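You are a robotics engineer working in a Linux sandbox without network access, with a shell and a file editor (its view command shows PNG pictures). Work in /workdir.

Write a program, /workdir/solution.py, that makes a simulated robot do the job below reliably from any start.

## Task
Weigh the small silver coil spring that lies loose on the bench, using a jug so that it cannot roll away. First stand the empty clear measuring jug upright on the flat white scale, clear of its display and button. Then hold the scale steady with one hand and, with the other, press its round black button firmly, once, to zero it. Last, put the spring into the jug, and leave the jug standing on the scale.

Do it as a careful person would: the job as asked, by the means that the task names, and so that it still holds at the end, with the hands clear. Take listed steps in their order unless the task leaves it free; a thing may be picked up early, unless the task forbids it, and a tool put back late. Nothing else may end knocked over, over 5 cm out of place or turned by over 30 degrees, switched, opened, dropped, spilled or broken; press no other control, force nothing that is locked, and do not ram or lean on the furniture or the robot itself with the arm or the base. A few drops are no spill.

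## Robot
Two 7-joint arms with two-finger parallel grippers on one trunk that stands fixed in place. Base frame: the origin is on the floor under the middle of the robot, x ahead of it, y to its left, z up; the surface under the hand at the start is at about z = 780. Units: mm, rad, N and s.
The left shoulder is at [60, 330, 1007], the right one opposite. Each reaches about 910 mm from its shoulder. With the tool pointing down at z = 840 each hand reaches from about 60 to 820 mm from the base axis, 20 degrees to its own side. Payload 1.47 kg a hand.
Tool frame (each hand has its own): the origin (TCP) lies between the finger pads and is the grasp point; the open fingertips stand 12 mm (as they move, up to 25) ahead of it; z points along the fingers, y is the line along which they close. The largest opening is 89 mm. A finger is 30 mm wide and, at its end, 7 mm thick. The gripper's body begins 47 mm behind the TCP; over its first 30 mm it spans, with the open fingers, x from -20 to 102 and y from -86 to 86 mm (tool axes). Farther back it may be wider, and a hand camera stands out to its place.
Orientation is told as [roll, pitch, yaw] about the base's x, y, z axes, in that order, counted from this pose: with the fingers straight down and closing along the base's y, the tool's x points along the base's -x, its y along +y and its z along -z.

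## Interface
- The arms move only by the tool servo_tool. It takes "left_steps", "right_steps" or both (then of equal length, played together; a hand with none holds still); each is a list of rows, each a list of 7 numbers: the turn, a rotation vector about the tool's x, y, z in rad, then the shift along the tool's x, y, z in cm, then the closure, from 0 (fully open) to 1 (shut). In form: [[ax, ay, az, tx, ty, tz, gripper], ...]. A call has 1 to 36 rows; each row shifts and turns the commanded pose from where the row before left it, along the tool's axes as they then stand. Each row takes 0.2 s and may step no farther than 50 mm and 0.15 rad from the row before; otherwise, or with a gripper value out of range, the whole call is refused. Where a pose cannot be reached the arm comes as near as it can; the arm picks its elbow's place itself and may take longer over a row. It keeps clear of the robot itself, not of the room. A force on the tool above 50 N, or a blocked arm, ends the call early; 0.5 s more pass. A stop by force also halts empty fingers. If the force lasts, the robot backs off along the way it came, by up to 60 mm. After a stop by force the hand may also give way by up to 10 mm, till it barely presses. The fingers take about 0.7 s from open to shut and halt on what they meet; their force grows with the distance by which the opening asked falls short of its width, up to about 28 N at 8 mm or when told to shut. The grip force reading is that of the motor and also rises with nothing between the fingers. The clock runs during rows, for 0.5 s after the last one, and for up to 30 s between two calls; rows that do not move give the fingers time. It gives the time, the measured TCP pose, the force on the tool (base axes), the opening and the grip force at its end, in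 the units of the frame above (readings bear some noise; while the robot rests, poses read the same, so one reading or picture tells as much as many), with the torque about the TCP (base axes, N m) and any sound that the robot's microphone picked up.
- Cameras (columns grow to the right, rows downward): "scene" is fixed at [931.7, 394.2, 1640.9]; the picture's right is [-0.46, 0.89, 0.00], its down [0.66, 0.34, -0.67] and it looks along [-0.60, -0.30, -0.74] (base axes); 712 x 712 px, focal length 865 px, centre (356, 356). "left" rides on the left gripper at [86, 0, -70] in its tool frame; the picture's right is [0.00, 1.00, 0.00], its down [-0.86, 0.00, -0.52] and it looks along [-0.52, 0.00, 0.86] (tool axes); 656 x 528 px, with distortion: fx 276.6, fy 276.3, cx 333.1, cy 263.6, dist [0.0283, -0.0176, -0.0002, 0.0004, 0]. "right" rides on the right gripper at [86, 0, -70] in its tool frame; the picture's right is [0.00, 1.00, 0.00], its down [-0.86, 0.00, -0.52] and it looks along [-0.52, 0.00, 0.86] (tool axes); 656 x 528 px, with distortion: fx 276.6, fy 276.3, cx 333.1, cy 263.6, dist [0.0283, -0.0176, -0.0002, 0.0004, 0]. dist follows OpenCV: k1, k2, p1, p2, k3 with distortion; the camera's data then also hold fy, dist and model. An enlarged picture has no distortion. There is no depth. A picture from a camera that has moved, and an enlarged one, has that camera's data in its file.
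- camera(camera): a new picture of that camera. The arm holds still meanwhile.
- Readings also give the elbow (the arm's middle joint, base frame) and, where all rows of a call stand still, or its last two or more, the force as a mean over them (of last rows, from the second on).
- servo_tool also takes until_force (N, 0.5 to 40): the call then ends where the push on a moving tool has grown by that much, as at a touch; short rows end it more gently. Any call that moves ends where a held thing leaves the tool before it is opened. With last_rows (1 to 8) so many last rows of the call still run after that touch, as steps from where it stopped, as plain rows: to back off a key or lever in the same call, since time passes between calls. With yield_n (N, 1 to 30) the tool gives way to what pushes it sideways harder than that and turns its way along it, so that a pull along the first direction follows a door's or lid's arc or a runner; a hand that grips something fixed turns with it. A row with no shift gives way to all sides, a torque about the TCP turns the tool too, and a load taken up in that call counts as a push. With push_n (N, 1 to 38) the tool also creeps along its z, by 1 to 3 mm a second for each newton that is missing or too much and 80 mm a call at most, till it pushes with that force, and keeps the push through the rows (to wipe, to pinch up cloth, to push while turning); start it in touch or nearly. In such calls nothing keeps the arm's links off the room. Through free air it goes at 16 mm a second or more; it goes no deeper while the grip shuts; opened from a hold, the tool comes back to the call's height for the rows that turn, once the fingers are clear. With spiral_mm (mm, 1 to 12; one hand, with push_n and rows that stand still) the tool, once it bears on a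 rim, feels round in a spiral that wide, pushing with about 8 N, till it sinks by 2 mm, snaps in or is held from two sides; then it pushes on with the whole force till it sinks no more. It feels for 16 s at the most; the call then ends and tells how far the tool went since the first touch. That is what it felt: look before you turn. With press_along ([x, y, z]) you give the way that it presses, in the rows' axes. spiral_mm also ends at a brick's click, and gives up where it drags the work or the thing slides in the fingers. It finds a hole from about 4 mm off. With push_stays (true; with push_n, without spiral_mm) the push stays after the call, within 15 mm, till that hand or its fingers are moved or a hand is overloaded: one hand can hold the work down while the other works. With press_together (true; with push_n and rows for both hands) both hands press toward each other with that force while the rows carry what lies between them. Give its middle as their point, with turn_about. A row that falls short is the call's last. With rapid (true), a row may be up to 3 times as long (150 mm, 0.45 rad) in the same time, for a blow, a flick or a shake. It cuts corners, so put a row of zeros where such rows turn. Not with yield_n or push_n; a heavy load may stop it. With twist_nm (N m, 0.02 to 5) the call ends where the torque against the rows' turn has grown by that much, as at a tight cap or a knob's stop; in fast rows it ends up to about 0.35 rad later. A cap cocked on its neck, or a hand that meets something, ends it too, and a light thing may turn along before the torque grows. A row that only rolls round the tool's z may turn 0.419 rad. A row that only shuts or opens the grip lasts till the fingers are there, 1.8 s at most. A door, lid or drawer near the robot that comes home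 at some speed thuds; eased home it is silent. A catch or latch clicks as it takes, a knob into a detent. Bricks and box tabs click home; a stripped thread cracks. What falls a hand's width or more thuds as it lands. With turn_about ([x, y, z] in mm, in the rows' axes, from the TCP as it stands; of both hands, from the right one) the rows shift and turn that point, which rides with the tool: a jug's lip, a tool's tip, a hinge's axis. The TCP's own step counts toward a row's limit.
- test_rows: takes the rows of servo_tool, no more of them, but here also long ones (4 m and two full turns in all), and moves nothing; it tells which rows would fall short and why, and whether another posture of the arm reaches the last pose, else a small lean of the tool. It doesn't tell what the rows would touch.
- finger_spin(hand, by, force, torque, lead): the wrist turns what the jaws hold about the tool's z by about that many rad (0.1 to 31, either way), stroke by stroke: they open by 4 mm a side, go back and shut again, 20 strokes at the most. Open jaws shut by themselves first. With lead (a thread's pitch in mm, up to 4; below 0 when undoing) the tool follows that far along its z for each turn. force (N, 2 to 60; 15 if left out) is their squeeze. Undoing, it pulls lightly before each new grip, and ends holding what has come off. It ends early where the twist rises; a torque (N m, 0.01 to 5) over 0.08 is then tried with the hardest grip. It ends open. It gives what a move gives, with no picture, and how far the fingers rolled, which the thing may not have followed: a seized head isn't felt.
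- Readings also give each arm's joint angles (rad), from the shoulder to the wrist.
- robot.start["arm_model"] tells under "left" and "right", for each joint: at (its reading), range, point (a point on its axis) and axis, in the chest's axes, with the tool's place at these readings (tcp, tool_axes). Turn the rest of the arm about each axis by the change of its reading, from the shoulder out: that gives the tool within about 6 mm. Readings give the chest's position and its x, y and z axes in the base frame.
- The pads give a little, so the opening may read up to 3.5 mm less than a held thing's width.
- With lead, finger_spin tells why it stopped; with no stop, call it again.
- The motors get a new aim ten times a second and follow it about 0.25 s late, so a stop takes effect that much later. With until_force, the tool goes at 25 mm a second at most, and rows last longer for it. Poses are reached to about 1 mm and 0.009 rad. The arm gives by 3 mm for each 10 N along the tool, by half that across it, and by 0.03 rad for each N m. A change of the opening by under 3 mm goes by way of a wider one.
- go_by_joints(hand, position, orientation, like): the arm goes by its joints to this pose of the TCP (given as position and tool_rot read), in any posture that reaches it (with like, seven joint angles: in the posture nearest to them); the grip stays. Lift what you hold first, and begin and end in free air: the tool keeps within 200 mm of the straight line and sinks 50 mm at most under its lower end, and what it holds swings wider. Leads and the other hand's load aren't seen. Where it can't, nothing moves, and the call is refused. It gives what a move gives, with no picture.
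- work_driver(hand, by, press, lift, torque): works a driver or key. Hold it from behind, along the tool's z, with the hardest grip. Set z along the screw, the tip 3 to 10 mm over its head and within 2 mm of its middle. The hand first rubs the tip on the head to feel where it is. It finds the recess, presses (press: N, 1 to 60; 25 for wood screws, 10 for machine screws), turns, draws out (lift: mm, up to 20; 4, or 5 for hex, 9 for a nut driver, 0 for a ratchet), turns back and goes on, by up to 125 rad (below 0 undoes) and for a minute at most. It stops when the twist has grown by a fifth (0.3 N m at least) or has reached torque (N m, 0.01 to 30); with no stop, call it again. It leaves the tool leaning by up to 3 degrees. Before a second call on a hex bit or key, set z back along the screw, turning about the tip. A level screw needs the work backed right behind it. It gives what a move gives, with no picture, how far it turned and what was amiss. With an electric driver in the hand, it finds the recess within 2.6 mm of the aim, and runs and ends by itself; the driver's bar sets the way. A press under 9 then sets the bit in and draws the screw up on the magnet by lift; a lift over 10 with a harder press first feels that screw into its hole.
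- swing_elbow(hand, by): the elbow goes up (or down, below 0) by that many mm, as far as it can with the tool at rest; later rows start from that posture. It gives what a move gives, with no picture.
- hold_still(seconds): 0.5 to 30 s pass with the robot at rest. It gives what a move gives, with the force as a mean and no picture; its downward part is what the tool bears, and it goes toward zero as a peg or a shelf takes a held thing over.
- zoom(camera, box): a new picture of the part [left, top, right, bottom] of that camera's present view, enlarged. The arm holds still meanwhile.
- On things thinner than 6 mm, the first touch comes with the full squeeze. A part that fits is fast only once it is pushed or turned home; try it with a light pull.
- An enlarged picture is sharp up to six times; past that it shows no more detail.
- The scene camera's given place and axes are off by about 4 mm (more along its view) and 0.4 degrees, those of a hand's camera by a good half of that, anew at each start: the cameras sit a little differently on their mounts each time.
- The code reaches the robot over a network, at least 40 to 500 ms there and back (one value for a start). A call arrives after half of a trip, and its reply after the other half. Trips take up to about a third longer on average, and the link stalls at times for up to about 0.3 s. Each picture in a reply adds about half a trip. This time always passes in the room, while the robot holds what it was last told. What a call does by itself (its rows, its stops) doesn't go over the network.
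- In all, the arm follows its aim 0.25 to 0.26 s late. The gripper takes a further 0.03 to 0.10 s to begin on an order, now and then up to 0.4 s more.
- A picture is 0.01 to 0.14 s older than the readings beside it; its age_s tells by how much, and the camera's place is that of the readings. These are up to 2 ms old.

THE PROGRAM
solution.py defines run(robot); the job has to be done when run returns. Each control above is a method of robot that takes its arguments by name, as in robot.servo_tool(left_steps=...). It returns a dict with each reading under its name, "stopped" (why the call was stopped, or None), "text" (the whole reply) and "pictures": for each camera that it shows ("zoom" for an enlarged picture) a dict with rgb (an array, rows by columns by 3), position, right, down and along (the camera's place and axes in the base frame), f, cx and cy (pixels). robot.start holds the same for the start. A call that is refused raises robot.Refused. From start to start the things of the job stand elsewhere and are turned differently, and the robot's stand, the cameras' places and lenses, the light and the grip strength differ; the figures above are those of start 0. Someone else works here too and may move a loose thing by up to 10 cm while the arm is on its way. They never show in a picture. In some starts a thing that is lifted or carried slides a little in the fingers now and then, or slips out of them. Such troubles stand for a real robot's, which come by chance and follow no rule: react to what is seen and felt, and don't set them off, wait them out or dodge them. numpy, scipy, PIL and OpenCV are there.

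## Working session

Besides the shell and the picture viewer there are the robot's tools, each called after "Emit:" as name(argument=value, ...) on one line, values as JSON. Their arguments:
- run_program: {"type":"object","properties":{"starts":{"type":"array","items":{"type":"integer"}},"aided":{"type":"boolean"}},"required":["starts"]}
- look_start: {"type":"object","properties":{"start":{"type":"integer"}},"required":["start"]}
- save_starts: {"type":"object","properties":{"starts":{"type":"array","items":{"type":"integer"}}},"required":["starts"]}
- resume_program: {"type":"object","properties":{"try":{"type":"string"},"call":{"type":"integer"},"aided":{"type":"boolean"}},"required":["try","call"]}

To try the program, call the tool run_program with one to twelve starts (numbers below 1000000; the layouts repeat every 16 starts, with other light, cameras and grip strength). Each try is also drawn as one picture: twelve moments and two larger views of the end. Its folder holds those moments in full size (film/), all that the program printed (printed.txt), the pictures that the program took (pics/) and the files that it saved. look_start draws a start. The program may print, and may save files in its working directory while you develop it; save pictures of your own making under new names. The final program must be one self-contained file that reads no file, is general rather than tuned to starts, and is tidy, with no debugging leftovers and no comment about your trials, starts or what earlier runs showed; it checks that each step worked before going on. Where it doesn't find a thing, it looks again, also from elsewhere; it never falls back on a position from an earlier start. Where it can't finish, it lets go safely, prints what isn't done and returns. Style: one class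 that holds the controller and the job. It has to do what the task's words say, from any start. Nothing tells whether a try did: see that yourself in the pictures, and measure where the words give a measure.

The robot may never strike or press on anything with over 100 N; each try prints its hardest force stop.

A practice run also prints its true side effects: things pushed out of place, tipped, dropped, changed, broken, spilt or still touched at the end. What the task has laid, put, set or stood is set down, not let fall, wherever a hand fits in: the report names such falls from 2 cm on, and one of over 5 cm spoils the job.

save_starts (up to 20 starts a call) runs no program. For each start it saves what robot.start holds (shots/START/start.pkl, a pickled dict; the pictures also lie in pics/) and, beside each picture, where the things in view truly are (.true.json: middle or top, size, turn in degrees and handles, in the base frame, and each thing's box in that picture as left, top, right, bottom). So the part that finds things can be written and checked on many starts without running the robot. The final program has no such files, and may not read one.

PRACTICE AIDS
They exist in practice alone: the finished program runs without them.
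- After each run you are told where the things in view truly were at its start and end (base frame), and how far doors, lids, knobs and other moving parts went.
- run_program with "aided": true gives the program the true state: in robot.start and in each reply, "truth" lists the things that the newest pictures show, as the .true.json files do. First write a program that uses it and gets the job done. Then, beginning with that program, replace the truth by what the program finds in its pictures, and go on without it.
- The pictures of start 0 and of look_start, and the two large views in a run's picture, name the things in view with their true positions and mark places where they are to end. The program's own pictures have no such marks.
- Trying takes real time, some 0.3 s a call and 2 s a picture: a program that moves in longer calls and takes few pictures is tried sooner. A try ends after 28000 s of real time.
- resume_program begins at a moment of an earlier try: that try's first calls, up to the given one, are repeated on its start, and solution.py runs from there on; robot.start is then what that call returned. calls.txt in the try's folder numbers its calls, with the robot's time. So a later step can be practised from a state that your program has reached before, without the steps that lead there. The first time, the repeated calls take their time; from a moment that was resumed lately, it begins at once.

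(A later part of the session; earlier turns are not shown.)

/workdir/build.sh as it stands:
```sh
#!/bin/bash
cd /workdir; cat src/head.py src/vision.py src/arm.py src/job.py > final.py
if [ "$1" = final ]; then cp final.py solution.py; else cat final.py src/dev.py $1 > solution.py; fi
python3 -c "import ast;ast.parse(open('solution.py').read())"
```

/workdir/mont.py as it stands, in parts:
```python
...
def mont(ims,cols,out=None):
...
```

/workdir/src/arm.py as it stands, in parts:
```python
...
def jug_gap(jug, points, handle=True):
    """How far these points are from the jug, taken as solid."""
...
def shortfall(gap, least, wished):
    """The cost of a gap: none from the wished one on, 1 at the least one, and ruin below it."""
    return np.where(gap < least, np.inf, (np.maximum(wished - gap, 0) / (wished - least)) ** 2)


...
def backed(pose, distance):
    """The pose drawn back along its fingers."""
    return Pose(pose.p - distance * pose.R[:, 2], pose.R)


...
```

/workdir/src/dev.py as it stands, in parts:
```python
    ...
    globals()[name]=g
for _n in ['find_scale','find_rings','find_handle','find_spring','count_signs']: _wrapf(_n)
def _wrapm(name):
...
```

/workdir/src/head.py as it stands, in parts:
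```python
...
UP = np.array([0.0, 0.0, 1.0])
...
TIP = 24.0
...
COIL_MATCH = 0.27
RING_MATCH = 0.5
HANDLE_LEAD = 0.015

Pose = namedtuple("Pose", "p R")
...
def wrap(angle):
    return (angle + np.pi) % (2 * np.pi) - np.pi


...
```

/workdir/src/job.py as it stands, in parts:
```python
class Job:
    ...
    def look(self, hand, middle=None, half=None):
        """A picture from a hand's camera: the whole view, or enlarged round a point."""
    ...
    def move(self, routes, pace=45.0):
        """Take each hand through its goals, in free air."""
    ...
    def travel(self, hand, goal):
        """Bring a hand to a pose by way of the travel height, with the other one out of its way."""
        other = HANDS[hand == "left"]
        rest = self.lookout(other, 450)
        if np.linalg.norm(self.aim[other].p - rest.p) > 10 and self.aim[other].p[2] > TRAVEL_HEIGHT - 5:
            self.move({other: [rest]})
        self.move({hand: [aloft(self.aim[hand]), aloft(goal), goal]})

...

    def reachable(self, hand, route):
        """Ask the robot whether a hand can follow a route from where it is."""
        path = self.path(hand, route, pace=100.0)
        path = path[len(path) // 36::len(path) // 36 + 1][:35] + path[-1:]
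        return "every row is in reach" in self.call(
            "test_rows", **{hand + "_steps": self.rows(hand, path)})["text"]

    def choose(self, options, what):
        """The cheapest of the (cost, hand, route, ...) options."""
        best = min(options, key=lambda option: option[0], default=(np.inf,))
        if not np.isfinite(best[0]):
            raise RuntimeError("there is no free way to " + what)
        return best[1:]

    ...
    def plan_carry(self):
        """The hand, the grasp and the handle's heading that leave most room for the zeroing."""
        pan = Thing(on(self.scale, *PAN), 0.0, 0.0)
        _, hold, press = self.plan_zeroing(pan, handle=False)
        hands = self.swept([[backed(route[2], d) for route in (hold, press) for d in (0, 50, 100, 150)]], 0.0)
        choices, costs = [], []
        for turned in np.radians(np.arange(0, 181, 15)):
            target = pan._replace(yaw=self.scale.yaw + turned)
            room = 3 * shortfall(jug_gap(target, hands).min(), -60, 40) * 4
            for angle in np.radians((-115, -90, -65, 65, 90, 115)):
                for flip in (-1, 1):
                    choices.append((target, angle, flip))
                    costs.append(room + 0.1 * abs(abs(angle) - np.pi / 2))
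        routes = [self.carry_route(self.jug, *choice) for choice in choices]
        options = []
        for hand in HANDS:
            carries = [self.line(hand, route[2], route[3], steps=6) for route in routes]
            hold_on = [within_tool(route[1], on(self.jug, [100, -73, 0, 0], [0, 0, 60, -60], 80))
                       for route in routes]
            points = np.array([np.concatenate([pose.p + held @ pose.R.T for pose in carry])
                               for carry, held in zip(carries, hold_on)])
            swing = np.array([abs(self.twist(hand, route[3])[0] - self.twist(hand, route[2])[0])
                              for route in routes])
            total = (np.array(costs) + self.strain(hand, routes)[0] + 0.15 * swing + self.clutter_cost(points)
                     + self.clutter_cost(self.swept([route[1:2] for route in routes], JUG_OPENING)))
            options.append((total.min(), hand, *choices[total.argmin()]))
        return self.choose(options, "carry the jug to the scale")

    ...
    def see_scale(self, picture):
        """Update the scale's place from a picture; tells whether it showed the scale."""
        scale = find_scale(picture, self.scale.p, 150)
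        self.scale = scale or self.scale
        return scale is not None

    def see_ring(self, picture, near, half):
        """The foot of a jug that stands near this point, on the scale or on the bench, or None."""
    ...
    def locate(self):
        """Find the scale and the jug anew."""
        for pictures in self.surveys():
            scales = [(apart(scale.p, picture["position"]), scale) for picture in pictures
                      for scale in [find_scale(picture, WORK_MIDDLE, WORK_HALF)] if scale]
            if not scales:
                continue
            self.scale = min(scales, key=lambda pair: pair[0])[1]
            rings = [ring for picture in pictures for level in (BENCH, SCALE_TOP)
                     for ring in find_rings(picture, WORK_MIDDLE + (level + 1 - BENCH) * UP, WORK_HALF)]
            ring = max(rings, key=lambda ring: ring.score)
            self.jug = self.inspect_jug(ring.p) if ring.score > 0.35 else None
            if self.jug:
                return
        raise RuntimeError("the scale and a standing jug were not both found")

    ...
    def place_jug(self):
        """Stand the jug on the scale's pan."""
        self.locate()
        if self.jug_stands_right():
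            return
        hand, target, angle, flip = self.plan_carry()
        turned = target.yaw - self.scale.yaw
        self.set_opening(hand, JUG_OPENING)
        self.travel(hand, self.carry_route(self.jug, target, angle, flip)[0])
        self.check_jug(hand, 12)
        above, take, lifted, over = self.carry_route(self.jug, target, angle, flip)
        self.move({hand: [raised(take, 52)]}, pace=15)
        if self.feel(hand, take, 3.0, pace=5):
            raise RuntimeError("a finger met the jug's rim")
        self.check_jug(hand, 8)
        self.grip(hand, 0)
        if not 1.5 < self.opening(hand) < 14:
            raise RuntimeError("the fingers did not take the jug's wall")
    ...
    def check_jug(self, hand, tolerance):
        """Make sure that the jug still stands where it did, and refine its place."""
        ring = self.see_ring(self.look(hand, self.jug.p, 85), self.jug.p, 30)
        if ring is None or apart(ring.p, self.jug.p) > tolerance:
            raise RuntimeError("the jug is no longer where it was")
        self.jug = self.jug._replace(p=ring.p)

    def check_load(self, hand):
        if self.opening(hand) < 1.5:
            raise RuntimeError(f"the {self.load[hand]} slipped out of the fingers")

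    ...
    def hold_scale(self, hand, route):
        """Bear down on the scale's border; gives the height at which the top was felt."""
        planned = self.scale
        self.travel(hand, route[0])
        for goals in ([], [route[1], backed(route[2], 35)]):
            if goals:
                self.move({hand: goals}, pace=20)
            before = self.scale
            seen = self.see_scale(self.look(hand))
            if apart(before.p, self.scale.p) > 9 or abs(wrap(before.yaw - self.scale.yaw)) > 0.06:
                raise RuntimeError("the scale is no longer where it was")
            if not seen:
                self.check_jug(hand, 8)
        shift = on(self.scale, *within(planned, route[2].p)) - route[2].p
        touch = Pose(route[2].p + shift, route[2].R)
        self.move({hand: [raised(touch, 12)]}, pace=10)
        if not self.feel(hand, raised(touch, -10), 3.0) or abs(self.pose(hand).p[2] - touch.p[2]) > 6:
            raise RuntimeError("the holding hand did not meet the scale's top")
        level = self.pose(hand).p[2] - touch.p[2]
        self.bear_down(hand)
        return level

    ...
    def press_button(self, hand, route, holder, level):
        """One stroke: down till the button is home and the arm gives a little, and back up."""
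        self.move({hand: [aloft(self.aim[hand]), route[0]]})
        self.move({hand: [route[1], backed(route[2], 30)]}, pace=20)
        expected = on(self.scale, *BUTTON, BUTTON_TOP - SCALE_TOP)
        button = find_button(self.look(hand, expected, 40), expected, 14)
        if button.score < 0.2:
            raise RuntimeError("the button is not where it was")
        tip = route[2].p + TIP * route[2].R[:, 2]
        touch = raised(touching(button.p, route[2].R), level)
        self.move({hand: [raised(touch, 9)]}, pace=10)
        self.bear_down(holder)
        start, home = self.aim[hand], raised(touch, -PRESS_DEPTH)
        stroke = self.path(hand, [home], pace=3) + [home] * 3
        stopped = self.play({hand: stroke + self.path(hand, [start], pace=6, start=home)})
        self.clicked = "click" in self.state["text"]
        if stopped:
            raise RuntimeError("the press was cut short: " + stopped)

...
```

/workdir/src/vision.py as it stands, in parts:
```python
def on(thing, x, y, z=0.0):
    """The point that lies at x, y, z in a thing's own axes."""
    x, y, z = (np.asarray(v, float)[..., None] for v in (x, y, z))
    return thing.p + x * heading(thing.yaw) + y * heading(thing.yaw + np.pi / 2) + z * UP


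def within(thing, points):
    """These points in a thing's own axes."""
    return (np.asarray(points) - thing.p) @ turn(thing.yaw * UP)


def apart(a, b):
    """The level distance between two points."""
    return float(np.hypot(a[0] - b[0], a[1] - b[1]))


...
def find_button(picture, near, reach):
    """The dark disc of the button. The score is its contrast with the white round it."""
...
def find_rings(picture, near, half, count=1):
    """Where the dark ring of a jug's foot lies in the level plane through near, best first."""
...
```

```bash
cd /workdir && cut -c1-260 runs/009_start0/log.txt | head -150; ls runs/009_start0 runs/009_start0/pics | head -80; cat util.py mont.py
```

```text
#1 t5.9 servo_tool  left [382.6, 260.3, 1155.4] F[0.3, 0.5, -0.2] o88.6 right [382.4, -261.1, 1156.7] F[0.0, -0.4, 0.4] o88.8
   move [{left:[P([ 335.  203. 1236.] y0 l0@-90) P([ 383.  260. 1156.] y180 l31@-180)] right:[P([ 377. -104. 1229.] y0 l0@-270) P([ 383. -260. 1156.] y180 l31@-180)]}] -> None 0.0s
#2 tNone camera left
      truth ing jug [562.0, 341.0, 852.0] y57.0 t0; s scale [457.0, 18.0, 789.0] y174.0 t0;  spring [475.0, -201.0, 791.0] y-14.0 t17;
#3 tNone camera right
      truth ing jug [562.0, 341.0, 852.0] y57.0 t0; s scale [457.0, 18.0, 789.0] y174.0 t0;  spring [475.0, -201.0, 791.0] y-14.0 t17;
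      find_scale T([464.6  17.1 798. ] 174 s1.00)
      find_scale T([456.4  14.2 798. ] 174 s1.00)
      find_rings [T([560. 331. 781.] 0 s0.94)]
      find_rings [T([554. 329. 799.] 0 s0.41)]
      find_rings [T([551. 325. 781.] 0 s0.47)]
      find_rings [T([546. 305. 799.] 0 s0.36)]
#4 t12.2 servo_tool  right [381.4, -448.0, 1154.1] F[-0.3, -0.1, -0.3] o88.8
   move [{right:[P([ 383. -450. 1156.] y180 l31@-180)]}] -> None 0.0s
#5 t14.3 servo_tool  left [499.9, 331.1, 1072.2] F[-0.2, -0.7, -0.5] o88.6
   move [{left:[P([ 383.  260. 1156.] y180 l31@-180) P([ 503.  331. 1076.] y180 l31@-180) P([ 503.  331. 1076.] y180 l31@-180)]}] -> None 0.0s
#6 tNone zoom left
      truth ing jug [562.0, 341.0, 852.0] y57.0 t0; s scale [457.0, 18.0, 789.0] y174.0 t0;  spring [475.0, -201.0, 791.0] y-14.0 t17;
      find_rings [T([650. 470. 799.] 0 s0.28)]
      find_rings [T([559. 329. 781.] 0 s0.98)]
      find_handle T([559. 329. 780.] 60 s0.08)
   costs hold the scale and press its button [1.   2.74]
   plan_zeroing [T([462.8  -0.8 798. ] 0 s0.00)] -> [right [P([ 495. -174. 1020.] y84 l35@-96) P([ 495. -174.  949.] y84 l35@-96) P([504. -89. 826.] y84 l35@-96)] [P([ 404.  145. 1020.] y-158 l15@-248) P([404. 145. 971.] y-158 l15@-248) P([418. 109. 826.] y-15
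   costs carry the jug to the scale [0.54  inf]
   plan_carry [] -> [left T([462.8  -0.8 798. ] 354 s0.00) 1.57 1] 1.2s
#7 t19.7 servo_tool  left [514.1, 358.7, 983.8] F[0.0, 0.6, -0.1] o41.7
   move [{left:[P([ 500.  331. 1072.] y180 l31@-180) P([ 511.  357. 1020.] y-120 l5@-210) P([511. 357. 980.] y-120 l5@-210)]}] -> None 0.0s
#8 tNone zoom left
      truth ing jug [550.0, 275.0, 852.0] y57.0 t0; s scale [457.0, 18.0, 789.0] y174.0 t0;  spring [475.0, -201.0, 791.0] y-14.0 t17;
      find_rings [T([544. 276. 799.] 0 s0.46)]
      find_rings [T([547. 266. 781.] 0 s0.77)]
!! place_jug RuntimeError('the jug is no longer where it was')
#9 t21.7 servo_tool  left [510.3, 359.3, 1019.8] F[0.4, -0.5, -1.0] o41.7
   move [{left:[P([ 511.  360. 1020.] y-120 l5@-210) P([ 511.  360. 1020.] y-120 l5@-210)]}] -> None 0.0s
#10 t25.1 servo_tool  left [380.8, 258.8, 1154.2] F[0.4, -0.6, 0.3] o88.8 right [385.8, -261.2, 1156.0] F[0.6, 0.4, 0.1] o88.8
   move [{left:[P([ 511.  360. 1020.] y-120 l5@-210) P([ 383.  260. 1156.] y180 l31@-180)] right:[P([ 381. -448. 1154.] y180 l31@-180) P([ 383. -260. 1156.] y180 l31@-180)]}] -> None 0.0s
#11 tNone camera left
      truth ing jug [550.0, 275.0, 852.0] y57.0 t0; s scale [457.0, 18.0, 789.0] y174.0 t0;  spring [475.0, -201.0, 791.0] y-14.0 t17;
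#12 tNone camera right
      truth ing jug [550.0, 275.0, 852.0] y57.0 t0; s scale [457.0, 18.0, 789.0] y174.0 t0;  spring [475.0, -201.0, 791.0] y-14.0 t17;
      find_scale T([464.4  17.  798. ] 174 s1.00)
      find_scale T([456.3  14.1 798. ] 174 s1.00)
      find_rings [T([548. 265. 781.] 0 s0.96)]
      find_rings [T([274. 174. 799.] 0 s0.35)]
      find_rings [T([539. 258. 781.] 0 s0.53)]
      find_rings [T([ 272. -174.  799.] 0 s0.33)]
#13 t31.3 servo_tool  right [380.7, -452.3, 1155.0] F[-0.4, 1.1, -0.3] o88.8
   move [{right:[P([ 383. -450. 1156.] y180 l31@-180)]}] -> None 0.0s
#14 t33.5 servo_tool  left [490.3, 264.2, 1074.7] F[0.8, 0.3, 0.2] o88.8
   move [{left:[P([ 381.  259. 1154.] y180 l31@-180) P([ 491.  265. 1076.] y180 l31@-180) P([ 491.  265. 1076.] y180 l31@-180)]}] -> None 0.0s
#15 tNone zoom left
      truth ing jug [550.0, 275.0, 852.0] y57.0 t0; s scale [457.0, 18.0, 789.0] y174.0 t0;  spring [475.0, -201.0, 791.0] y-14.0 t17;
      find_rings [T([548. 265. 799.] 0 s0.30)]
      find_rings [T([547. 263. 781.] 0 s1.00)]
      find_handle T([547. 263. 780.] 57 s0.07)
   costs hold the scale and press its button [0.99 2.76]
   plan_zeroing [T([462.6  -0.9 798. ] 0 s0.00)] -> [right [P([ 495. -174. 1020.] y84 l35@-96) P([ 495. -174.  949.] y84 l35@-96) P([504. -89. 826.] y84 l35@-96)] [P([ 404.  144. 1020.] y-158 l15@-248) P([404. 144. 971.] y-158 l15@-248) P([418. 108. 826.] y-15
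   costs carry the jug to the scale [0.55  inf]
   plan_carry [] -> [left T([462.6  -0.9 798. ] 354 s0.00) 1.57 1] 1.1s
#16 t38.7 servo_tool  left [501.7, 292.8, 981.4] F[0.3, 0.2, -0.6] o41.7
   move [{left:[P([ 491.  265. 1076.] y180 l31@-180) P([ 500.  293. 1020.] y-123 l5@-213) P([500. 293. 980.] y-123 l5@-213)]}] -> None 0.0s
#17 tNone zoom left
      truth ing jug [550.0, 275.0, 852.0] y57.0 t0; s scale [457.0, 18.0, 789.0] y174.0 t0;  spring [475.0, -201.0, 791.0] y-14.0 t17;
      find_rings [T([571. 201. 799.] 0 s0.25)]
      find_rings [T([546. 267. 781.] 0 s0.93)]
#18 t40.6 servo_tool  left [499.4, 297.1, 958.6] F[-0.3, 1.1, 1.0] o41.7
   move [{left:[P([499. 297. 957.] y-123 l5@-213)]}] -> None 0.0s
#19 t43.5 servo_tool  left [500.1, 298.0, 905.0] F[-0.6, 0.2, 0.1] o41.7
   feel [left P([499. 297. 905.] y-123 l5@-213) 3.00] -> False 0.0s
#20 tNone zoom left
      truth ing jug [550.0, 275.0, 852.0] y57.0 t0; s scale [457.0, 18.0, 789.0] y174.0 t0;  spring [475.0, -201.0, 791.0] y-14.0 t17;
      find_rings [T([548. 281. 799.] 0 s0.29)]
      find_rings [T([547. 266. 781.] 0 s0.97)]
#21 t45.4 servo_tool  left [500.0, 298.2, 905.0] F[1.0, 1.0, -0.9] o5.8
#22 t47.2 servo_tool  left [500.6, 296.2, 943.7] F[0.1, -0.7, -1.9] o5.8
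   move [{left:[P([499. 297. 943.] y-123 l5@-213)]}] -> None 0.0s
#23 t50.6 servo_tool  left [469.6, 52.3, 943.1] F[0.5, -0.4, -1.5] o5.8
   move [{left:[P([468.  55. 943.] y174 l5@84)]}] -> None 0.0s
#24 tNone camera left
      truth ing jug [478.0, -4.0, 891.0] y1.0 t1; s scale [457.0, 18.0, 789.0] y174.0 t0;  spring [475.0, -201.0, 791.0] y-14.0 t17;
      find_scale T([462.4  17.8 798. ] 174 s1.00)
#25 t52.2 servo_tool  left [467.1, 56.1, 943.8] F[0.2, 0.1, -1.7] o5.8
   move [{left:[P([466.  56. 943.] y174 l5@84)]}] -> None 0.0s
#26 t54.5 servo_tool  left [466.0, 56.9, 923.1] F[0.4, -0.1, 0.1] o5.8 stopped in row 7 (left hand): the force on the tool changed by as much as was asked; the commanded pose now lies on the row's line, as far along as the tool got
   feel [left P([466.  56. 897.] y174 l5@84) 2.50] -> True 0.0s
#27 t55.9 servo_tool  left [466.0, 56.9, 923.0] F[1.1, 0.4, 0.2] o41.9
#28 t57.7 servo_tool  left [465.7, 63.6, 982.7] F[-0.2, -0.8, -0.2] o41.9
   move [{left:[P([467.  62. 983.] y174 l5@84)]}] -> None 0.0s
#29 t60.1 servo_tool  left [403.5, 0.8, 1075.7] F[0.3, -1.1, -0.7] o88.8
   move [{left:[P([ 467.   62. 1020.] y174 l5@84) P([ 403.   -0. 1076.] y180 l31@-180) P([ 403.   -0. 1076.] y180 l31@-180)]}] -> None 0.0s
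#30 tNone zoom left
      truth ing jug [474.0, 1.0, 870.0] y0.0 t0; s scale [457.0, 18.0, 789.0] y174.0 t0;  spring [475.0, -201.0, 791.0] y-14.0 t17;
      find_scale T([461.5  18.6 798. ] 174 s1.00)
      find_rings [T([463.7   0.7 799. ] 0 s0.98)]
      find_rings [T([ 442.7 -136.3  781. ] 0 s0.31)]
      find_handle T([463.7   0.7 798. ] 0 s0.04)
   place_jug [] -> None 6.0s
   costs hold the scale and press its button [0.93 2.54]
   plan_zeroing [T([463.7   0.7 798. ] 0 s0.04)] -> [right [P([ 393. -163. 1020.] y84 l35@-96) P([ 393. -163.  949.] y84 l35@-96) P([402. -77. 826.] y84 l35@-96)] [P([ 399.  146. 1020.] y-156 l15@-246) P([399. 146. 971.] y-156 l15@-246) P([415. 110. 826.] y-15
#31 t65.2 servo_tool  left [381.5, 447.3, 1155.8] F[-0.8, 0.4, 0.2] o0.0
   move [{left:[P([ 383.  450. 1156.] y180 l31@-180)]}] -> None 0.0s
#32 t70.0 servo_tool  right [390.7, -163.3, 1018.0] F[0.6, -1.5, -0.3] o0.0
   move [{right:[P([ 381. -452. 1155.] y180 l31@-180) P([ 393. -163. 1020.] y84 l35@-96) P([ 393. -163. 1020.] y84 l35@-96)]}] -> None 0.0s
#33 tNone camera right
      truth ing jug [474.0, 1.0, 870.0] y0.0 t0; s scale [457.0, 18.0, 789.0] y174.0 t0;  spring [475.0, -201.0, 791.0] y-14.0 t17;
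      find_scale T([453.8  18.2 798. ] 174 s0.97)
#34 t73.4 servo_tool  right [402.3, -95.8, 855.0] F[-0.1, -0.2, -0.1] o0.0
   move [{right:[P([ 393. -163.  949.] y84 l35@-96) P([400. -97. 854.] y84 l35@-96)]}] -> None 0.0s
#35 tNone camera right
      truth ing jug [474.0, 1.0, 870.0] y0.0 t0; s scale [457.0, 18.0, 789.0] y174.0 t0;  spring [475.0, -201.0, 791.0] y-14.0 t17;
      find_scale None
#36 tNone zoom right
      truth ing jug [474.0, 1.0, 870.0] y0.0 t0; s scale [457.0, 18.0, 789.0] y174.0 t0;  spring [475.0, -201.0, 791.0] y-14.0 t17;
      find_rings [T([452.7  -3.3 799. ] 0 s0.56)]
      find_rings [T([479.7  46.7 781. ] 0 s0.30)]
!! hold_scale RuntimeError('the jug is no longer where it was')
!! zero_scale RuntimeError('the jug is no longer where it was')
#37 t77.6 servo_tool  right [392.8, -176.9, 1020.0] F[-0.1, 0.5, 0.5] o0.0
   move [{right:[P([ 394. -176.  970.] y84 l35@-96) P([ 394. -176. 1020.] y84 l35@-96)]}] -> None 0.0s
#38 t82.2 servo_tool  left [380.4, 259.2, 1152.7] F[-0.4, -0.1, 0.1] o88.8 right [381.3, -260.8, 1157.7] F[0.0, 0.7, 0.0] o88.6
   move [{left:[P([ 382.  447. 1156.] y180 l31@-180) P([ 383.  260. 1156.] y180 l31@-180)] right:[P([ 394. -176. 1020.] y84 l35@-96) P([ 383. -260. 1156.] y180 l31@-180)]}] -> None 0.0s
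#39 tNone camera left
      truth ing jug [474.0, 1.0, 870.0] y0.0 t0; s scale [457.0, 18.0, 789.0] y174.0 t0;  spring [475.0, -201.0, 791.0] y-14.0 t17;
#40 tNone camera right
      truth ing jug [474.0, 1.0, 870.0] y0.0 t0; s scale [457.0, 18.0, 789.0] y174.0 t0;  spring [475.0, -201.0, 791.0] y-14.0 t17;
      find_scale T([464.4  17.1 798. ] 174 s1.00)
      find_scale T([456.3  14.1 798. ] 174 s1.00)
      find_rings [T([471. -11. 781.] 0 s0.35)]
      find_rings [T([467.   0. 799.] 0 s0.99)]
      find_rings [T([460.   8. 781.] 0 s0.59)]
      find_rings [T([459.  -3. 799.] 0 s0.97)]
#41 t89.0 servo_tool  left [382.6, 453.2, 1155.7] F[0.7, 0.0, -0.3] o88.8
   move [{left:[P([ 383.  450. 1156.] y180 l31@-180)]}] -> None 0.0s
#42 t91.8 servo_tool  right [408.8, 0.6, 1077.3] F[0.2, -0.1, 0.1] o88.6
   move [{right:[P([ 381. -261. 1158.] y180 l31@-180) P([ 410.    0. 1076.] y180 l31@-180) P([ 410.    0. 1076.] y180 l31@-180)]}] -> None 0.0s
#43 tNone zoom right
      truth ing jug [474.0, 1.0, 870.0] y0.0 t0; s scale [457.0, 18.0, 789.0] y174.0 t0;  spring [475.0, -201.0, 791.0] y-14.0 t17;
      find_rings [T([460.  -2. 799.] 0 s0.97)]
      find_rings [T([ 497. -144.  781.] 0 s0.34)]
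      find_handle T([460.  -2. 798.] 0 s0.05)
   place_jug [] -> None 4.9s
   costs hold the scale and press its button [0.99 3.44]
   plan_zeroing [T([460.  -2. 798.] 0 s0.05)] -> [right [P([ 495. -174. 1020.] y84 l35@-96) P([ 495. -174.  949.] y84 l35@-96) P([504. -89. 826.] y84 l35@-96)] [P([ 405.  145. 1020.] y-159 l15@-249) P([405. 145. 971.] y-159 l15@-249) P([418. 109. 826.] y-159 l
#44 t98.5 servo_tool  right [496.0, -173.8, 1020.1] F[-0.2, 0.6, 0.5] o0.0
   move [{right:[P([ 410.    0. 1076.] y180 l31@-180) P([ 495. -174. 1020.] y84 l35@-96) P([ 495. -174. 1020.] y84 l35@-96)]}] -> None 0.0s
#45 tNone camera right
      truth ing jug [474.0, 1.0, 870.0] y0.0 t0; s scale [457.0, 18.0, 789.0] y174.0 t0;  spring [475.0, -201.0, 791.0] y-14.0 t17;
      find_scale T([454.6  15.9 798. ] 174 s1.00)
!! hold_scale RuntimeError('the scale is no longer where it was')
!! zero_scale RuntimeError('the scale is no longer where it was')
runs/009_start0:
calls.txt
film
film.png
log.txt
pics
printed.txt
solution.py

runs/009_start0/pics:
000_left.json
000_left.png
000_right.json
000_right.png
000_scene.json
000_scene.png
003_left.json
003_left.png
004_right.json
004_right.png
008_zoom.json
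008_zoom.png
011_zoom.json
011_zoom.png
015_left.json
015_left.png
016_right.json
016_right.png
020_zoom.json
020_zoom.png
023_zoom.json
023_zoom.png
026_zoom.json
026_zoom.png
032_left.json
032_left.png
039_zoom.json
039_zoom.png
043_right.json
043_right.png
046_right.json
046_right.png
047_zoom.json
047_zoom.png
051_left.json
051_left.png
052_right.json
052_right.png
057_zoom.json
057_zoom.png
060_right.json
060_right.png
062_left.json
062_left.png
064_right.json
064_right.png
068_zoom.json
068_zoom.png
071_right.json
071_right.png
073_left.json
073_left.png
074_right.json
074_right.png
078_zoom.json
078_zoom.png
081_right.json
081_right.png
import json,cv2,numpy as np,glob,pickle
from base import proj
from mont import mont
def load(f):
    p=json.load(open(f.replace('.png','.json')))
    p={k:(np.array(v) if isinstance(v,list) else v) for k,v in p.items()}
    p['rgb']=cv2.imread(f)[...,::-1].copy();return p
def rect(pic,c,z,half,res,yaw=0):
    g=np.arange(-half,half+res/2,res);U,V=np.meshgrid(g,-g);a=np.radians(yaw)
    P=np.stack([c[0]+U*np.cos(a)-V*np.sin(a),c[1]+U*np.sin(a)+V*np.cos(a),0*U+z],-1)
    uv=proj(pic,P).astype(np.float32)
    return cv2.remap(pic['rgb'],uv[...,0],uv[...,1],cv2.INTER_CUBIC)
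def grid(im,res,step=10):
    im=im.copy();n=im.shape[0]//2
    for k in range(-30,31):
        d=int(round(k*step/res))
        if abs(d)<=n:
            L=8 if k%5==0 else 3
            cv2.line(im,(n+d,n-L),(n+d,n+L),(255,0,0),1);cv2.line(im,(n-L,n+d),(n+L,n+d),(255,0,0),1)
    return im
def bgr(i):return np.ascontiguousarray(i[...,::-1])
def data():
    out={}
    for f in glob.glob('runs/00[78]_start*/data.pkl'):
        out[int(f.split('start')[1].split('/')[0])]=pickle.load(open(f,'rb'))
    return dict(sorted(out.items()))
def ortho(pic,x0,x1,y0,y1,z,res):
    X,Y=np.meshgrid(np.arange(x0,x1,res),np.arange(y0,y1,res),indexing='ij')
    uv=proj(pic,np.stack([X,Y,0*X+z],-1)).astype(np.float32)
    return cv2.remap(pic['rgb'],uv[...,0],uv[...,1],cv2.INTER_CUBIC)
import cv2,numpy as np,sys
def mont(ims,cols,out=None):
    h=max(i.shape[0] for i in ims);w=max(i.shape[1] for i in ims)
    rows=(len(ims)+cols-1)//cols
    M=np.zeros((rows*h,cols*w,3),np.uint8)
    for k,i in enumerate(ims):
        if i.ndim==2:i=cv2.cvtColor(i,cv2.COLOR_GRAY2BGR)
        M[k//cols*h:k//cols*h+i.shape[0],k%cols*w:k%cols*w+i.shape[1]]=i
    if out:cv2.imwrite(out,M)
    return M
```

```bash
cd /workdir && python3 -c "
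from util import *
ims=[cv2.imread('runs/009_start0/pics/%s.png'%n) for n in ['043_right','046_right','047_zoom','039_zoom']]
mont(ims,2,'m.png')"; cat runs/009_start0/pics/046_right.json | head -c 900; cat tv.py
```

```text
{"position": [392.0, -205.1, 863.2], "right": [-0.9957, 0.0924, 0.0049], "down": [0.0419, 0.4024, 0.9145], "along": [0.0825, 0.9108, -0.4046], "f": 276.6, "cx": 333.1, "cy": 263.6, "fy": 276.3, "dist": [0.0283, -0.0176, -0.0002, 0.0004, 0], "model": "radial", "age_s": 0.038}import time,sys
exec(open('src/head.py').read()+open('src/vision.py').read())
from util import data,bgr,mont
def prep(p,op=89):
    d,a,r=p['down'],p['along'],p['right'];c,s=np.cos(CAMERA_PITCH),np.sin(CAMERA_PITCH)
    R=np.stack([-c*d-s*a,r,-s*d+c*a],1)
    p['clear']=clear_view(p,Pose(p['position']-R@CAMERA_AT,R),op);return p
D={s:{k:(prep(p),T) for k,(p,T) in d[0].items()} for s,d in data().items()}
def tj(T):
    y=np.radians(T['measuring jug']['yaw']);p=np.array(T['measuring jug']['centre'])-13.5*heading(y);p[2]=T['measuring jug']['foot_top_z'][0];return Thing(p,y,1)
def tt(T,n): return Thing(np.array(T[n]['centre']),np.radians(T[n]['yaw']),1)
def err(a,b,per=2*np.pi):
    if a is None:return 'None'.ljust(26)
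    return '%5.1f %5.1f %6.1f s%5.2f |'%(*(a.p-b.p)[:2],np.degrees((a.yaw-b.yaw+per/2)%per-per/2),a.score)
```

View /workdir/m.png

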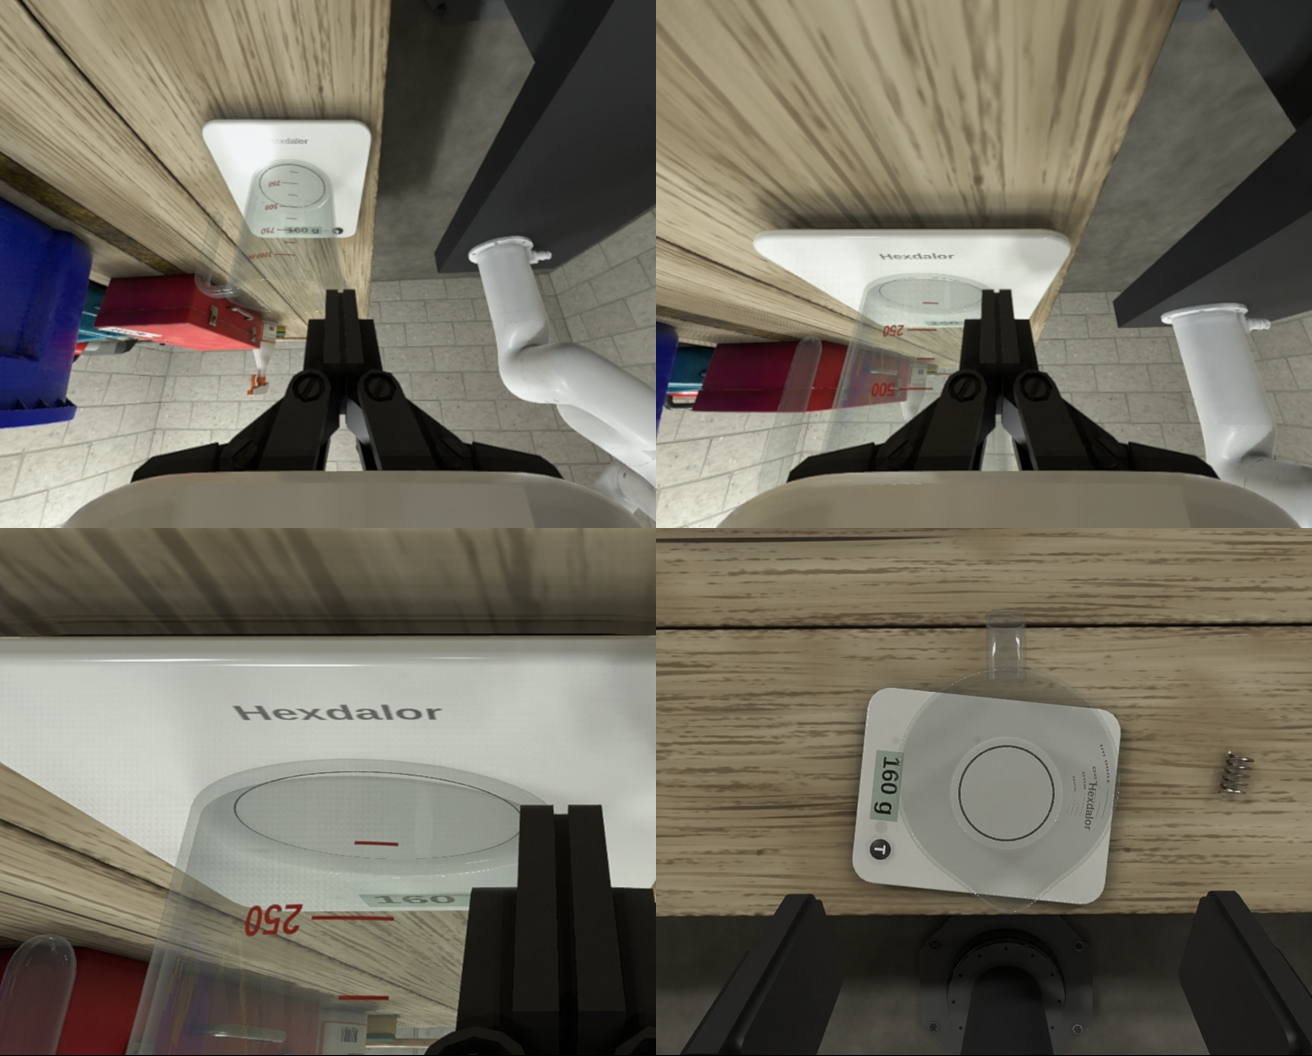

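```bash
cd /workdir && python3 - <<'E'
s=open('src/job.py').read()
old=s[s.index("        planned = self.scale\n        self.travel(hand, route[0])"):s.index("        shift = on(self.scale, *within(planned")]
new='''        planned = self.scale
        self.travel(hand, route[0])
        self.check_scale(hand, 18)
        for goal in (route[1], backed(route[2], 90)):
            self.move({hand: [goal]}, pace=20)
            self.check_scale(hand, 14)
'''
s=s.replace(old,new)
s=s.replace('''    def check_load(self, hand):''','''    def check_scale(self, hand, tolerance):
        """Make sure that the scale still stands where it did, and refine its place."""
        before = self.scale
        if not self.see_scale(self.look(hand)):
            self.check_jug(hand, tolerance + 4)
        elif apart(before.p, self.scale.p) > tolerance or abs(wrap(before.yaw - self.scale.yaw)) > 0.08:
            raise RuntimeError("the scale is no longer where it was")

    def check_load(self, hand):''')
s=s.replace("self.check_jug(hand, 12)","self.check_jug(hand, 18)")
s=s.replace("        tip = route[2].p + TIP * route[2].R[:, 2]\n","")
s=s.replace("button = find_button(self.look(hand, expected, 40), expected, 14)","button = find_button(self.look(hand, expected, 45), expected, 18)")
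a=s.index("    def reachable(");b=s.index("    def choose(")
s=s[:a]+s[b:]
s=s.replace("room = 3 * shortfall(jug_gap(target, hands).min(), -60, 40) * 4","room = 12 * shortfall(jug_gap(target, hands).min(), -60, 40)")
open('src/job.py','w').write(s)
d=open('src/dev.py').read()
d=d.replace("'find_spring','count_signs']","'find_spring','count_signs','find_button']")
open('src/dev.py','w').write(d)
E
./build.sh; cat > lg.sh <<'E'
#!/bin/bash
# lg.sh run start [from] : compact log
grep -v "^   move\|^   feel" /workdir/runs/$1_start$2/log.txt | awk -v f=${3:-0} '/^#/{n=substr($1,2)+0} n>=f' | cut -c1-${4:-230}
E
chmod +x lg.sh
```

```text
(no output)
```

Emit:
run_program(starts=[0], aided=true)

```text
start 0: the program ran to its end; ended at 161 s after 83 calls; force stops 0; side effects: none; picture: runs/010_start0/film.png
truly, at the start (base frame, mm): measuring jug middle [562.0, 341.0, 852.0], turned 57.0 degrees; parts scale pan top [455.0, 0.0, 798.0], turned 174.0 degrees; parts scale middle [457.0, 18.0, 789.0], turned 174.0 degrees; parts scale tare button middle [412.0, 109.0, 799.0], slid to -0.0 (shut 0.0, open 2.0); coil spring middle [475.0, -201.0, 791.0], turned -14.0 degrees
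truly, at the end (base frame, mm): measuring jug middle [475.0, 1.0, 870.0], turned -6.0 degrees; parts scale pan top [455.0, 0.0, 798.0], turned 174.0 degrees; parts scale middle [457.0, 18.0, 789.0], turned 174.0 degrees; parts scale tare button middle [412.0, 109.0, 799.0], slid to -0.0 (shut 0.0, open 2.0); coil spring middle [471.0, 5.0, 813.0], turned -12.0 degrees; thread tape spool middle [551.0, -320.0, 787.0], turned -90.0 degrees
truly, parts that move: parts scale tare button slides from 0 (shut) to 2 (open) mm: -0 at the start, -0 to -0 on the way, -0 at the end; inner red case latch turns from 0 (shut) to 110 (open) degrees: 0 at the start, 0 to 0 on the way, 0 at the end; red case lid turns from 0 (shut) to 100 (open) degrees: -0 at the start, -0 to -0 on the way, -0 at the end; outer red case latch turns from 0 (shut) to 110 (open) degrees: 0 at the start, 0 to 0 on the way, 0 at the end; bit case latch turns from 0 (shut) to 100 (open) degrees: -0 at the start, -0 to -0 on the way, -0 at the end; bit case lid turns from 0 (shut) to 100 (open) degrees: -0 at the start, -0 to -0 on the way, -0 at the end
zero_scale: the jug is no longer where it was
Done.
```

```bash
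cd /workdir && ./lg.sh 010 0 29 | grep -v "truth\|find_button"
```

```text
#29 tNone zoom right
      find_rings [T([455.9  -0.2 799. ] 0 s0.49)]
      find_rings [T([461.9  36.8 781. ] 0 s0.21)]
!! hold_scale RuntimeError('the jug is no longer where it was')
!! zero_scale RuntimeError('the jug is no longer where it was')
#30 t60.5 servo_tool  right [391.8, -199.2, 1022.6] F[-0.5, 0.0, 0.0] o0.0
#31 t65.3 servo_tool  left [382.3, 266.4, 1156.8] F[0.0, 0.8, -0.2] o89.0 right [384.3, -259.3, 1154.5] F[0.3, 0.0, 0.0] o88.8
#32 tNone camera left
#33 tNone camera right
      find_scale T([464.5  17.  798. ] 174 s1.00)
      find_scale T([456.4  14.1 798. ] 174 s1.00)
      find_rings [T([472.  -8. 781.] 0 s0.34)]
      find_rings [T([468.   2. 799.] 0 s0.99)]
      find_rings [T([462.  10. 781.] 0 s0.65)]
      find_rings [T([460.   0. 799.] 0 s0.99)]
#34 t71.4 servo_tool  right [383.4, -450.7, 1152.2] F[0.4, 0.4, 0.6] o88.8
#35 t74.2 servo_tool  left [410.5, 0.7, 1073.6] F[0.0, 0.2, 0.9] o89.0
#36 tNone zoom left
      find_rings [T([465.   3. 799.] 0 s0.99)]
      find_rings [T([ 454. -138.  781.] 0 s0.30)]
      find_handle T([465.   3. 798.] -6 s0.03)
   place_jug [] -> None 4.7s
   costs hold the scale and press its button [1.01 2.9 ]
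   plan_zeroing [T([465.   3. 798.] -6 s0.03)] -> [right [P([ 396. -164. 1020.] y84 l35@-96) P([ 396. -164.  949.] y84 l35@-96) P([405. -79. 826.] y84 l35@-96)] [P([ 403.  144. 1020.] y-156 l15@-246) P([403. 144. 971.] y-156 l15@-
#37 t79.5 servo_tool  left [382.6, 447.9, 1154.2] F[0.6, -0.5, -0.3] o0.1
#38 t84.3 servo_tool  right [398.4, -162.2, 1020.3] F[-0.6, 0.0, 0.3] o0.0
#39 tNone camera right
      find_scale T([453.8  17.6 798. ] 174 s0.97)
#40 t86.6 servo_tool  right [394.1, -164.1, 949.2] F[-0.3, 0.0, -0.2] o0.0
#41 tNone camera right
      find_scale T([453.3  15.4 798. ] 174 s0.81)
#42 t88.6 servo_tool  right [394.6, -130.4, 898.6] F[-0.5, 0.6, 0.4] o0.0
#43 tNone camera right
      find_scale None
#44 tNone zoom right
      find_rings [T([456.   0. 799.] 0 s0.53)]
      find_rings [T([462.  37. 781.] 0 s0.23)]
#45 t92.2 servo_tool  right [393.5, -81.4, 839.2] F[-0.4, -1.5, 0.7] o0.0
#46 t94.1 servo_tool  right [394.4, -81.1, 826.7] F[-0.2, -1.1, 2.1] o0.0 stopped in row 5 (right hand): the force on the tool changed by as much as was asked; the commanded pose now lies on the row's line, as far along as the too
#47 t95.5 servo_tool  right [394.3, -81.0, 826.6] F[-1.2, -1.1, 5.7] o0.0
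#48 t96.8 servo_tool  right [394.3, -81.0, 826.6] F[-2.6, -0.8, 7.4] o0.0
#49 t98.2 servo_tool  right [394.3, -81.0, 826.6] F[-3.8, -1.1, 11.2] o0.0
   hold_scale [right [P([ 396. -164. 1020.] y84 l35@-96) P([ 396. -164.  949.] y84 l35@-96) P([405. -79. 826.] y84 l35@-96)]] -> 1.01 0.3s
#50 t101.0 servo_tool  left [400.4, 142.1, 1020.8] F[-1.3, -0.1, 0.1] o0.1
#51 t103.8 servo_tool  left [416.0, 116.7, 854.7] F[0.5, -0.5, 0.2] o0.1
#52 tNone zoom left
#53 t105.6 servo_tool  left [419.6, 117.2, 835.4] F[0.3, 0.2, -0.1] o0.1
#54 t108.8 servo_tool  left [419.5, 116.2, 836.5] F[-0.5, 0.7, 0.4] o0.1 heard: click
#55 t111.3 servo_tool  left [404.0, 146.7, 1021.7] F[-0.7, -1.3, -0.3] o0.1
#56 t114.3 servo_tool  right [396.2, -165.3, 1018.6] F[1.4, 0.1, 0.3] o0.0
#57 t118.1 servo_tool  right [382.9, -449.1, 1155.4] F[0.9, 0.0, 0.3] o0.0
#58 t121.1 servo_tool  left [406.3, 123.9, 1054.0] F[0.5, 1.1, 0.0] o88.5
#59 tNone zoom left
      find_scale T([462.5  17.6 798. ] 174 s1.00)
#60 tNone zoom left
      count_signs 2
   read_display [] -> 2 0.1s
   zero_scale [] -> None 1.9s
#61 t124.8 servo_tool  left [380.9, 257.4, 1155.0] F[-0.7, -0.4, 0.0] o88.5 right [381.7, -258.5, 1154.7] F[-0.3, 0.3, 0.6] o88.7
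#62 tNone camera left
#63 tNone camera right
#64 tNone zoom right
      find_spring T([ 476.  -203.5  791. ] 164 s0.58)
   costs grasp the spring [0.33 1.44]
   plan_pick [T([ 476.  -203.5  791. ] 164 s0.58)] -> [right 0 0.00] 0.1s
#65 t128.7 servo_tool  left [381.7, 451.1, 1152.4] F[-0.9, 0.0, -0.2] o88.5
#66 t131.4 servo_tool  right [476.6, -202.9, 1019.2] F[0.3, 0.4, -0.7] o46.0
#67 tNone zoom right
      find_spring T([ 477.5 -205.   791. ] 164 s0.49)
#68 t134.1 servo_tool  right [477.4, -205.2, 895.0] F[-0.5, 1.0, -0.3] o46.0
#69 tNone zoom right
      find_spring T([ 478.5 -205.5  791. ] 164 s0.39)
#70 t136.4 servo_tool  right [477.9, -205.5, 840.5] F[0.4, -0.8, -0.4] o46.0
#71 t139.0 servo_tool  right [478.8, -205.6, 805.4] F[0.4, 0.2, 0.3] o46.0
#72 t140.2 servo_tool  right [478.7, -205.3, 805.5] F[-0.3, -0.4, 0.1] o22.0
#73 t142.2 servo_tool  right [479.1, -205.7, 894.5] F[-0.5, 0.2, 0.3] o22.0
   costs reach into the jug [0.05 0.05 0.06]
#74 t145.0 servo_tool  right [457.6, 0.3, 1019.7] F[-1.1, -0.2, 0.3] o22.0
#75 tNone camera right
      find_rings [T([462.   1. 799.] 0 s0.98)]
      find_rings [T([454.   1. 781.] 0 s0.35)]
#76 t148.0 servo_tool  right [462.7, 1.6, 935.1] F[0.6, 0.4, -0.5] o22.0
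#77 t150.2 servo_tool  right [463.0, 1.7, 911.0] F[0.6, 0.7, 0.3] o22.0
#78 t151.4 servo_tool  right [463.0, 1.7, 910.3] F[0.6, -0.9, 0.0] o31.5
#79 t153.6 servo_tool  right [463.9, 0.8, 1021.5] F[0.2, -0.5, 0.2] o31.5
#80 t156.3 servo_tool  right [404.9, -2.1, 1074.3] F[0.8, -0.4, -0.4] o88.5
#81 tNone zoom right
      find_scale T([458.4  15.9 798. ] 174 s1.00)
      find_rings [T([461.5   1.  799. ] 0 s0.98)]
      find_rings [T([ 450.5 -139.   781. ] 0 s0.33)]
      find_handle T([461.5   1.  798. ] -6 s0.03)
#82 tNone zoom right
      find_spring T([471.5   3.5 813. ] 172 s0.46)
   put_spring [] -> None 2.1s
#83 t160.5 servo_tool  left [381.9, 325.8, 1160.5] F[-0.3, -0.3, 0.0] o88.5 right [383.8, -327.3, 1156.6] F[0.1, 0.9, 0.1] o88.5
```

View /workdir/runs/010_start0/film.png

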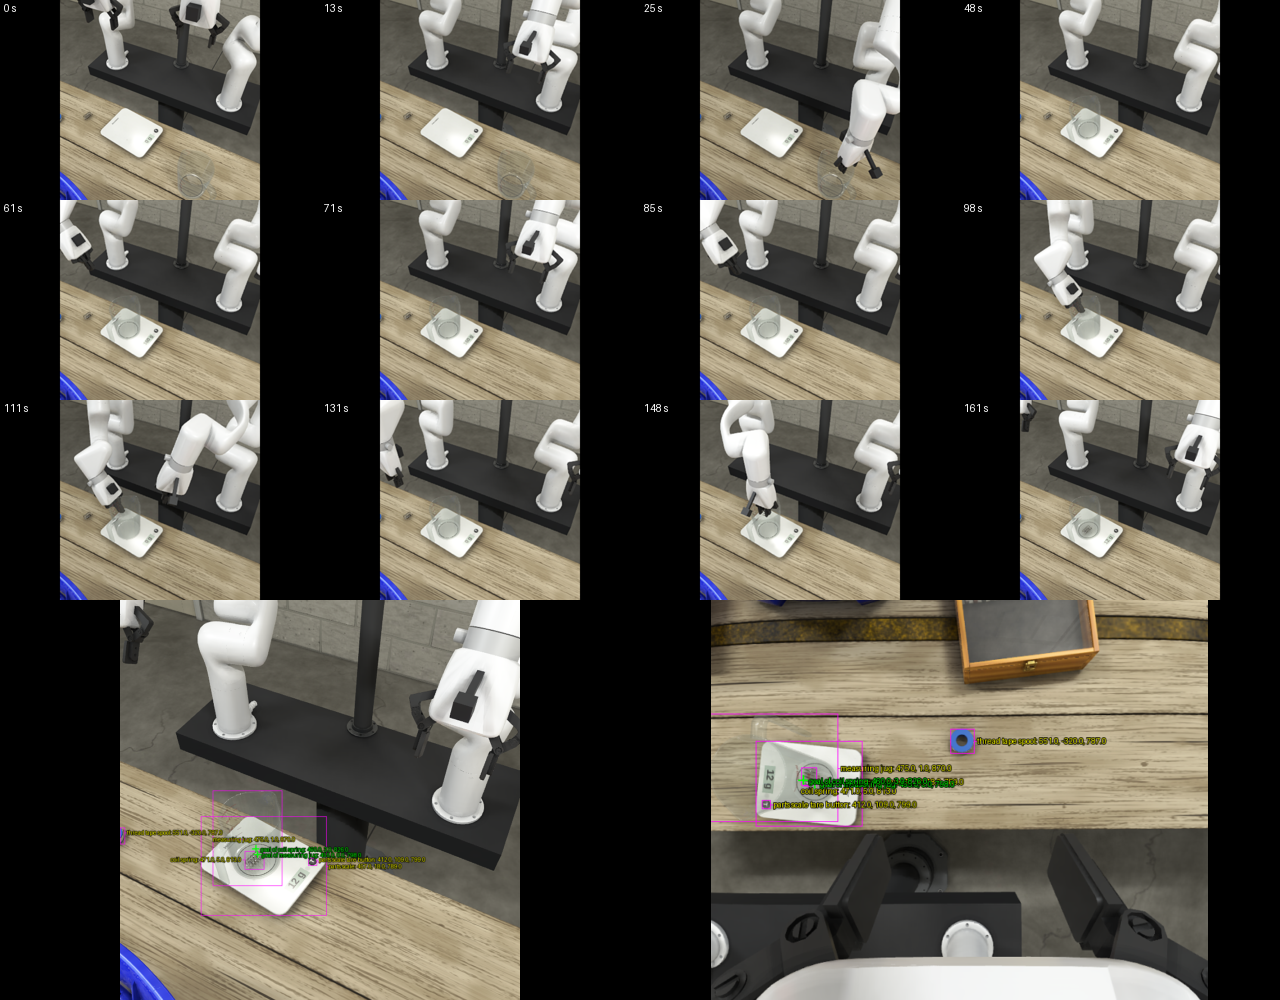

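```bash
cd /workdir && python3 - <<'E'
s=open('src/job.py').read()
old=s[s.index("        ring = self.see_ring(self.look(hand, self.jug.p, 85), self.jug.p, 30)"):s.index("    def check_scale(")]
new='''        rings = find_rings(self.look(hand, self.jug.p, 85), self.jug.p + UP, 30)
        if not rings or rings[0].score < RING_TRACE or apart(rings[0].p, self.jug.p) > tolerance:
            raise RuntimeError("the jug is no longer where it was")
        self.jug = self.jug._replace(p=rings[0].p - UP)

'''
s=s.replace(old,new)
s=s.replace("if ring.score > 0.35 else None","if ring.score > RING_TRACE else None")
open('src/job.py','w').write(s)
s=open('src/head.py').read()
s=s.replace("RING_MATCH = 0.5\n","RING_MATCH = 0.5\nRING_TRACE = 0.35\n")
open('src/head.py','w').write(s)
E
./build.sh
```

```text
(no output)
```

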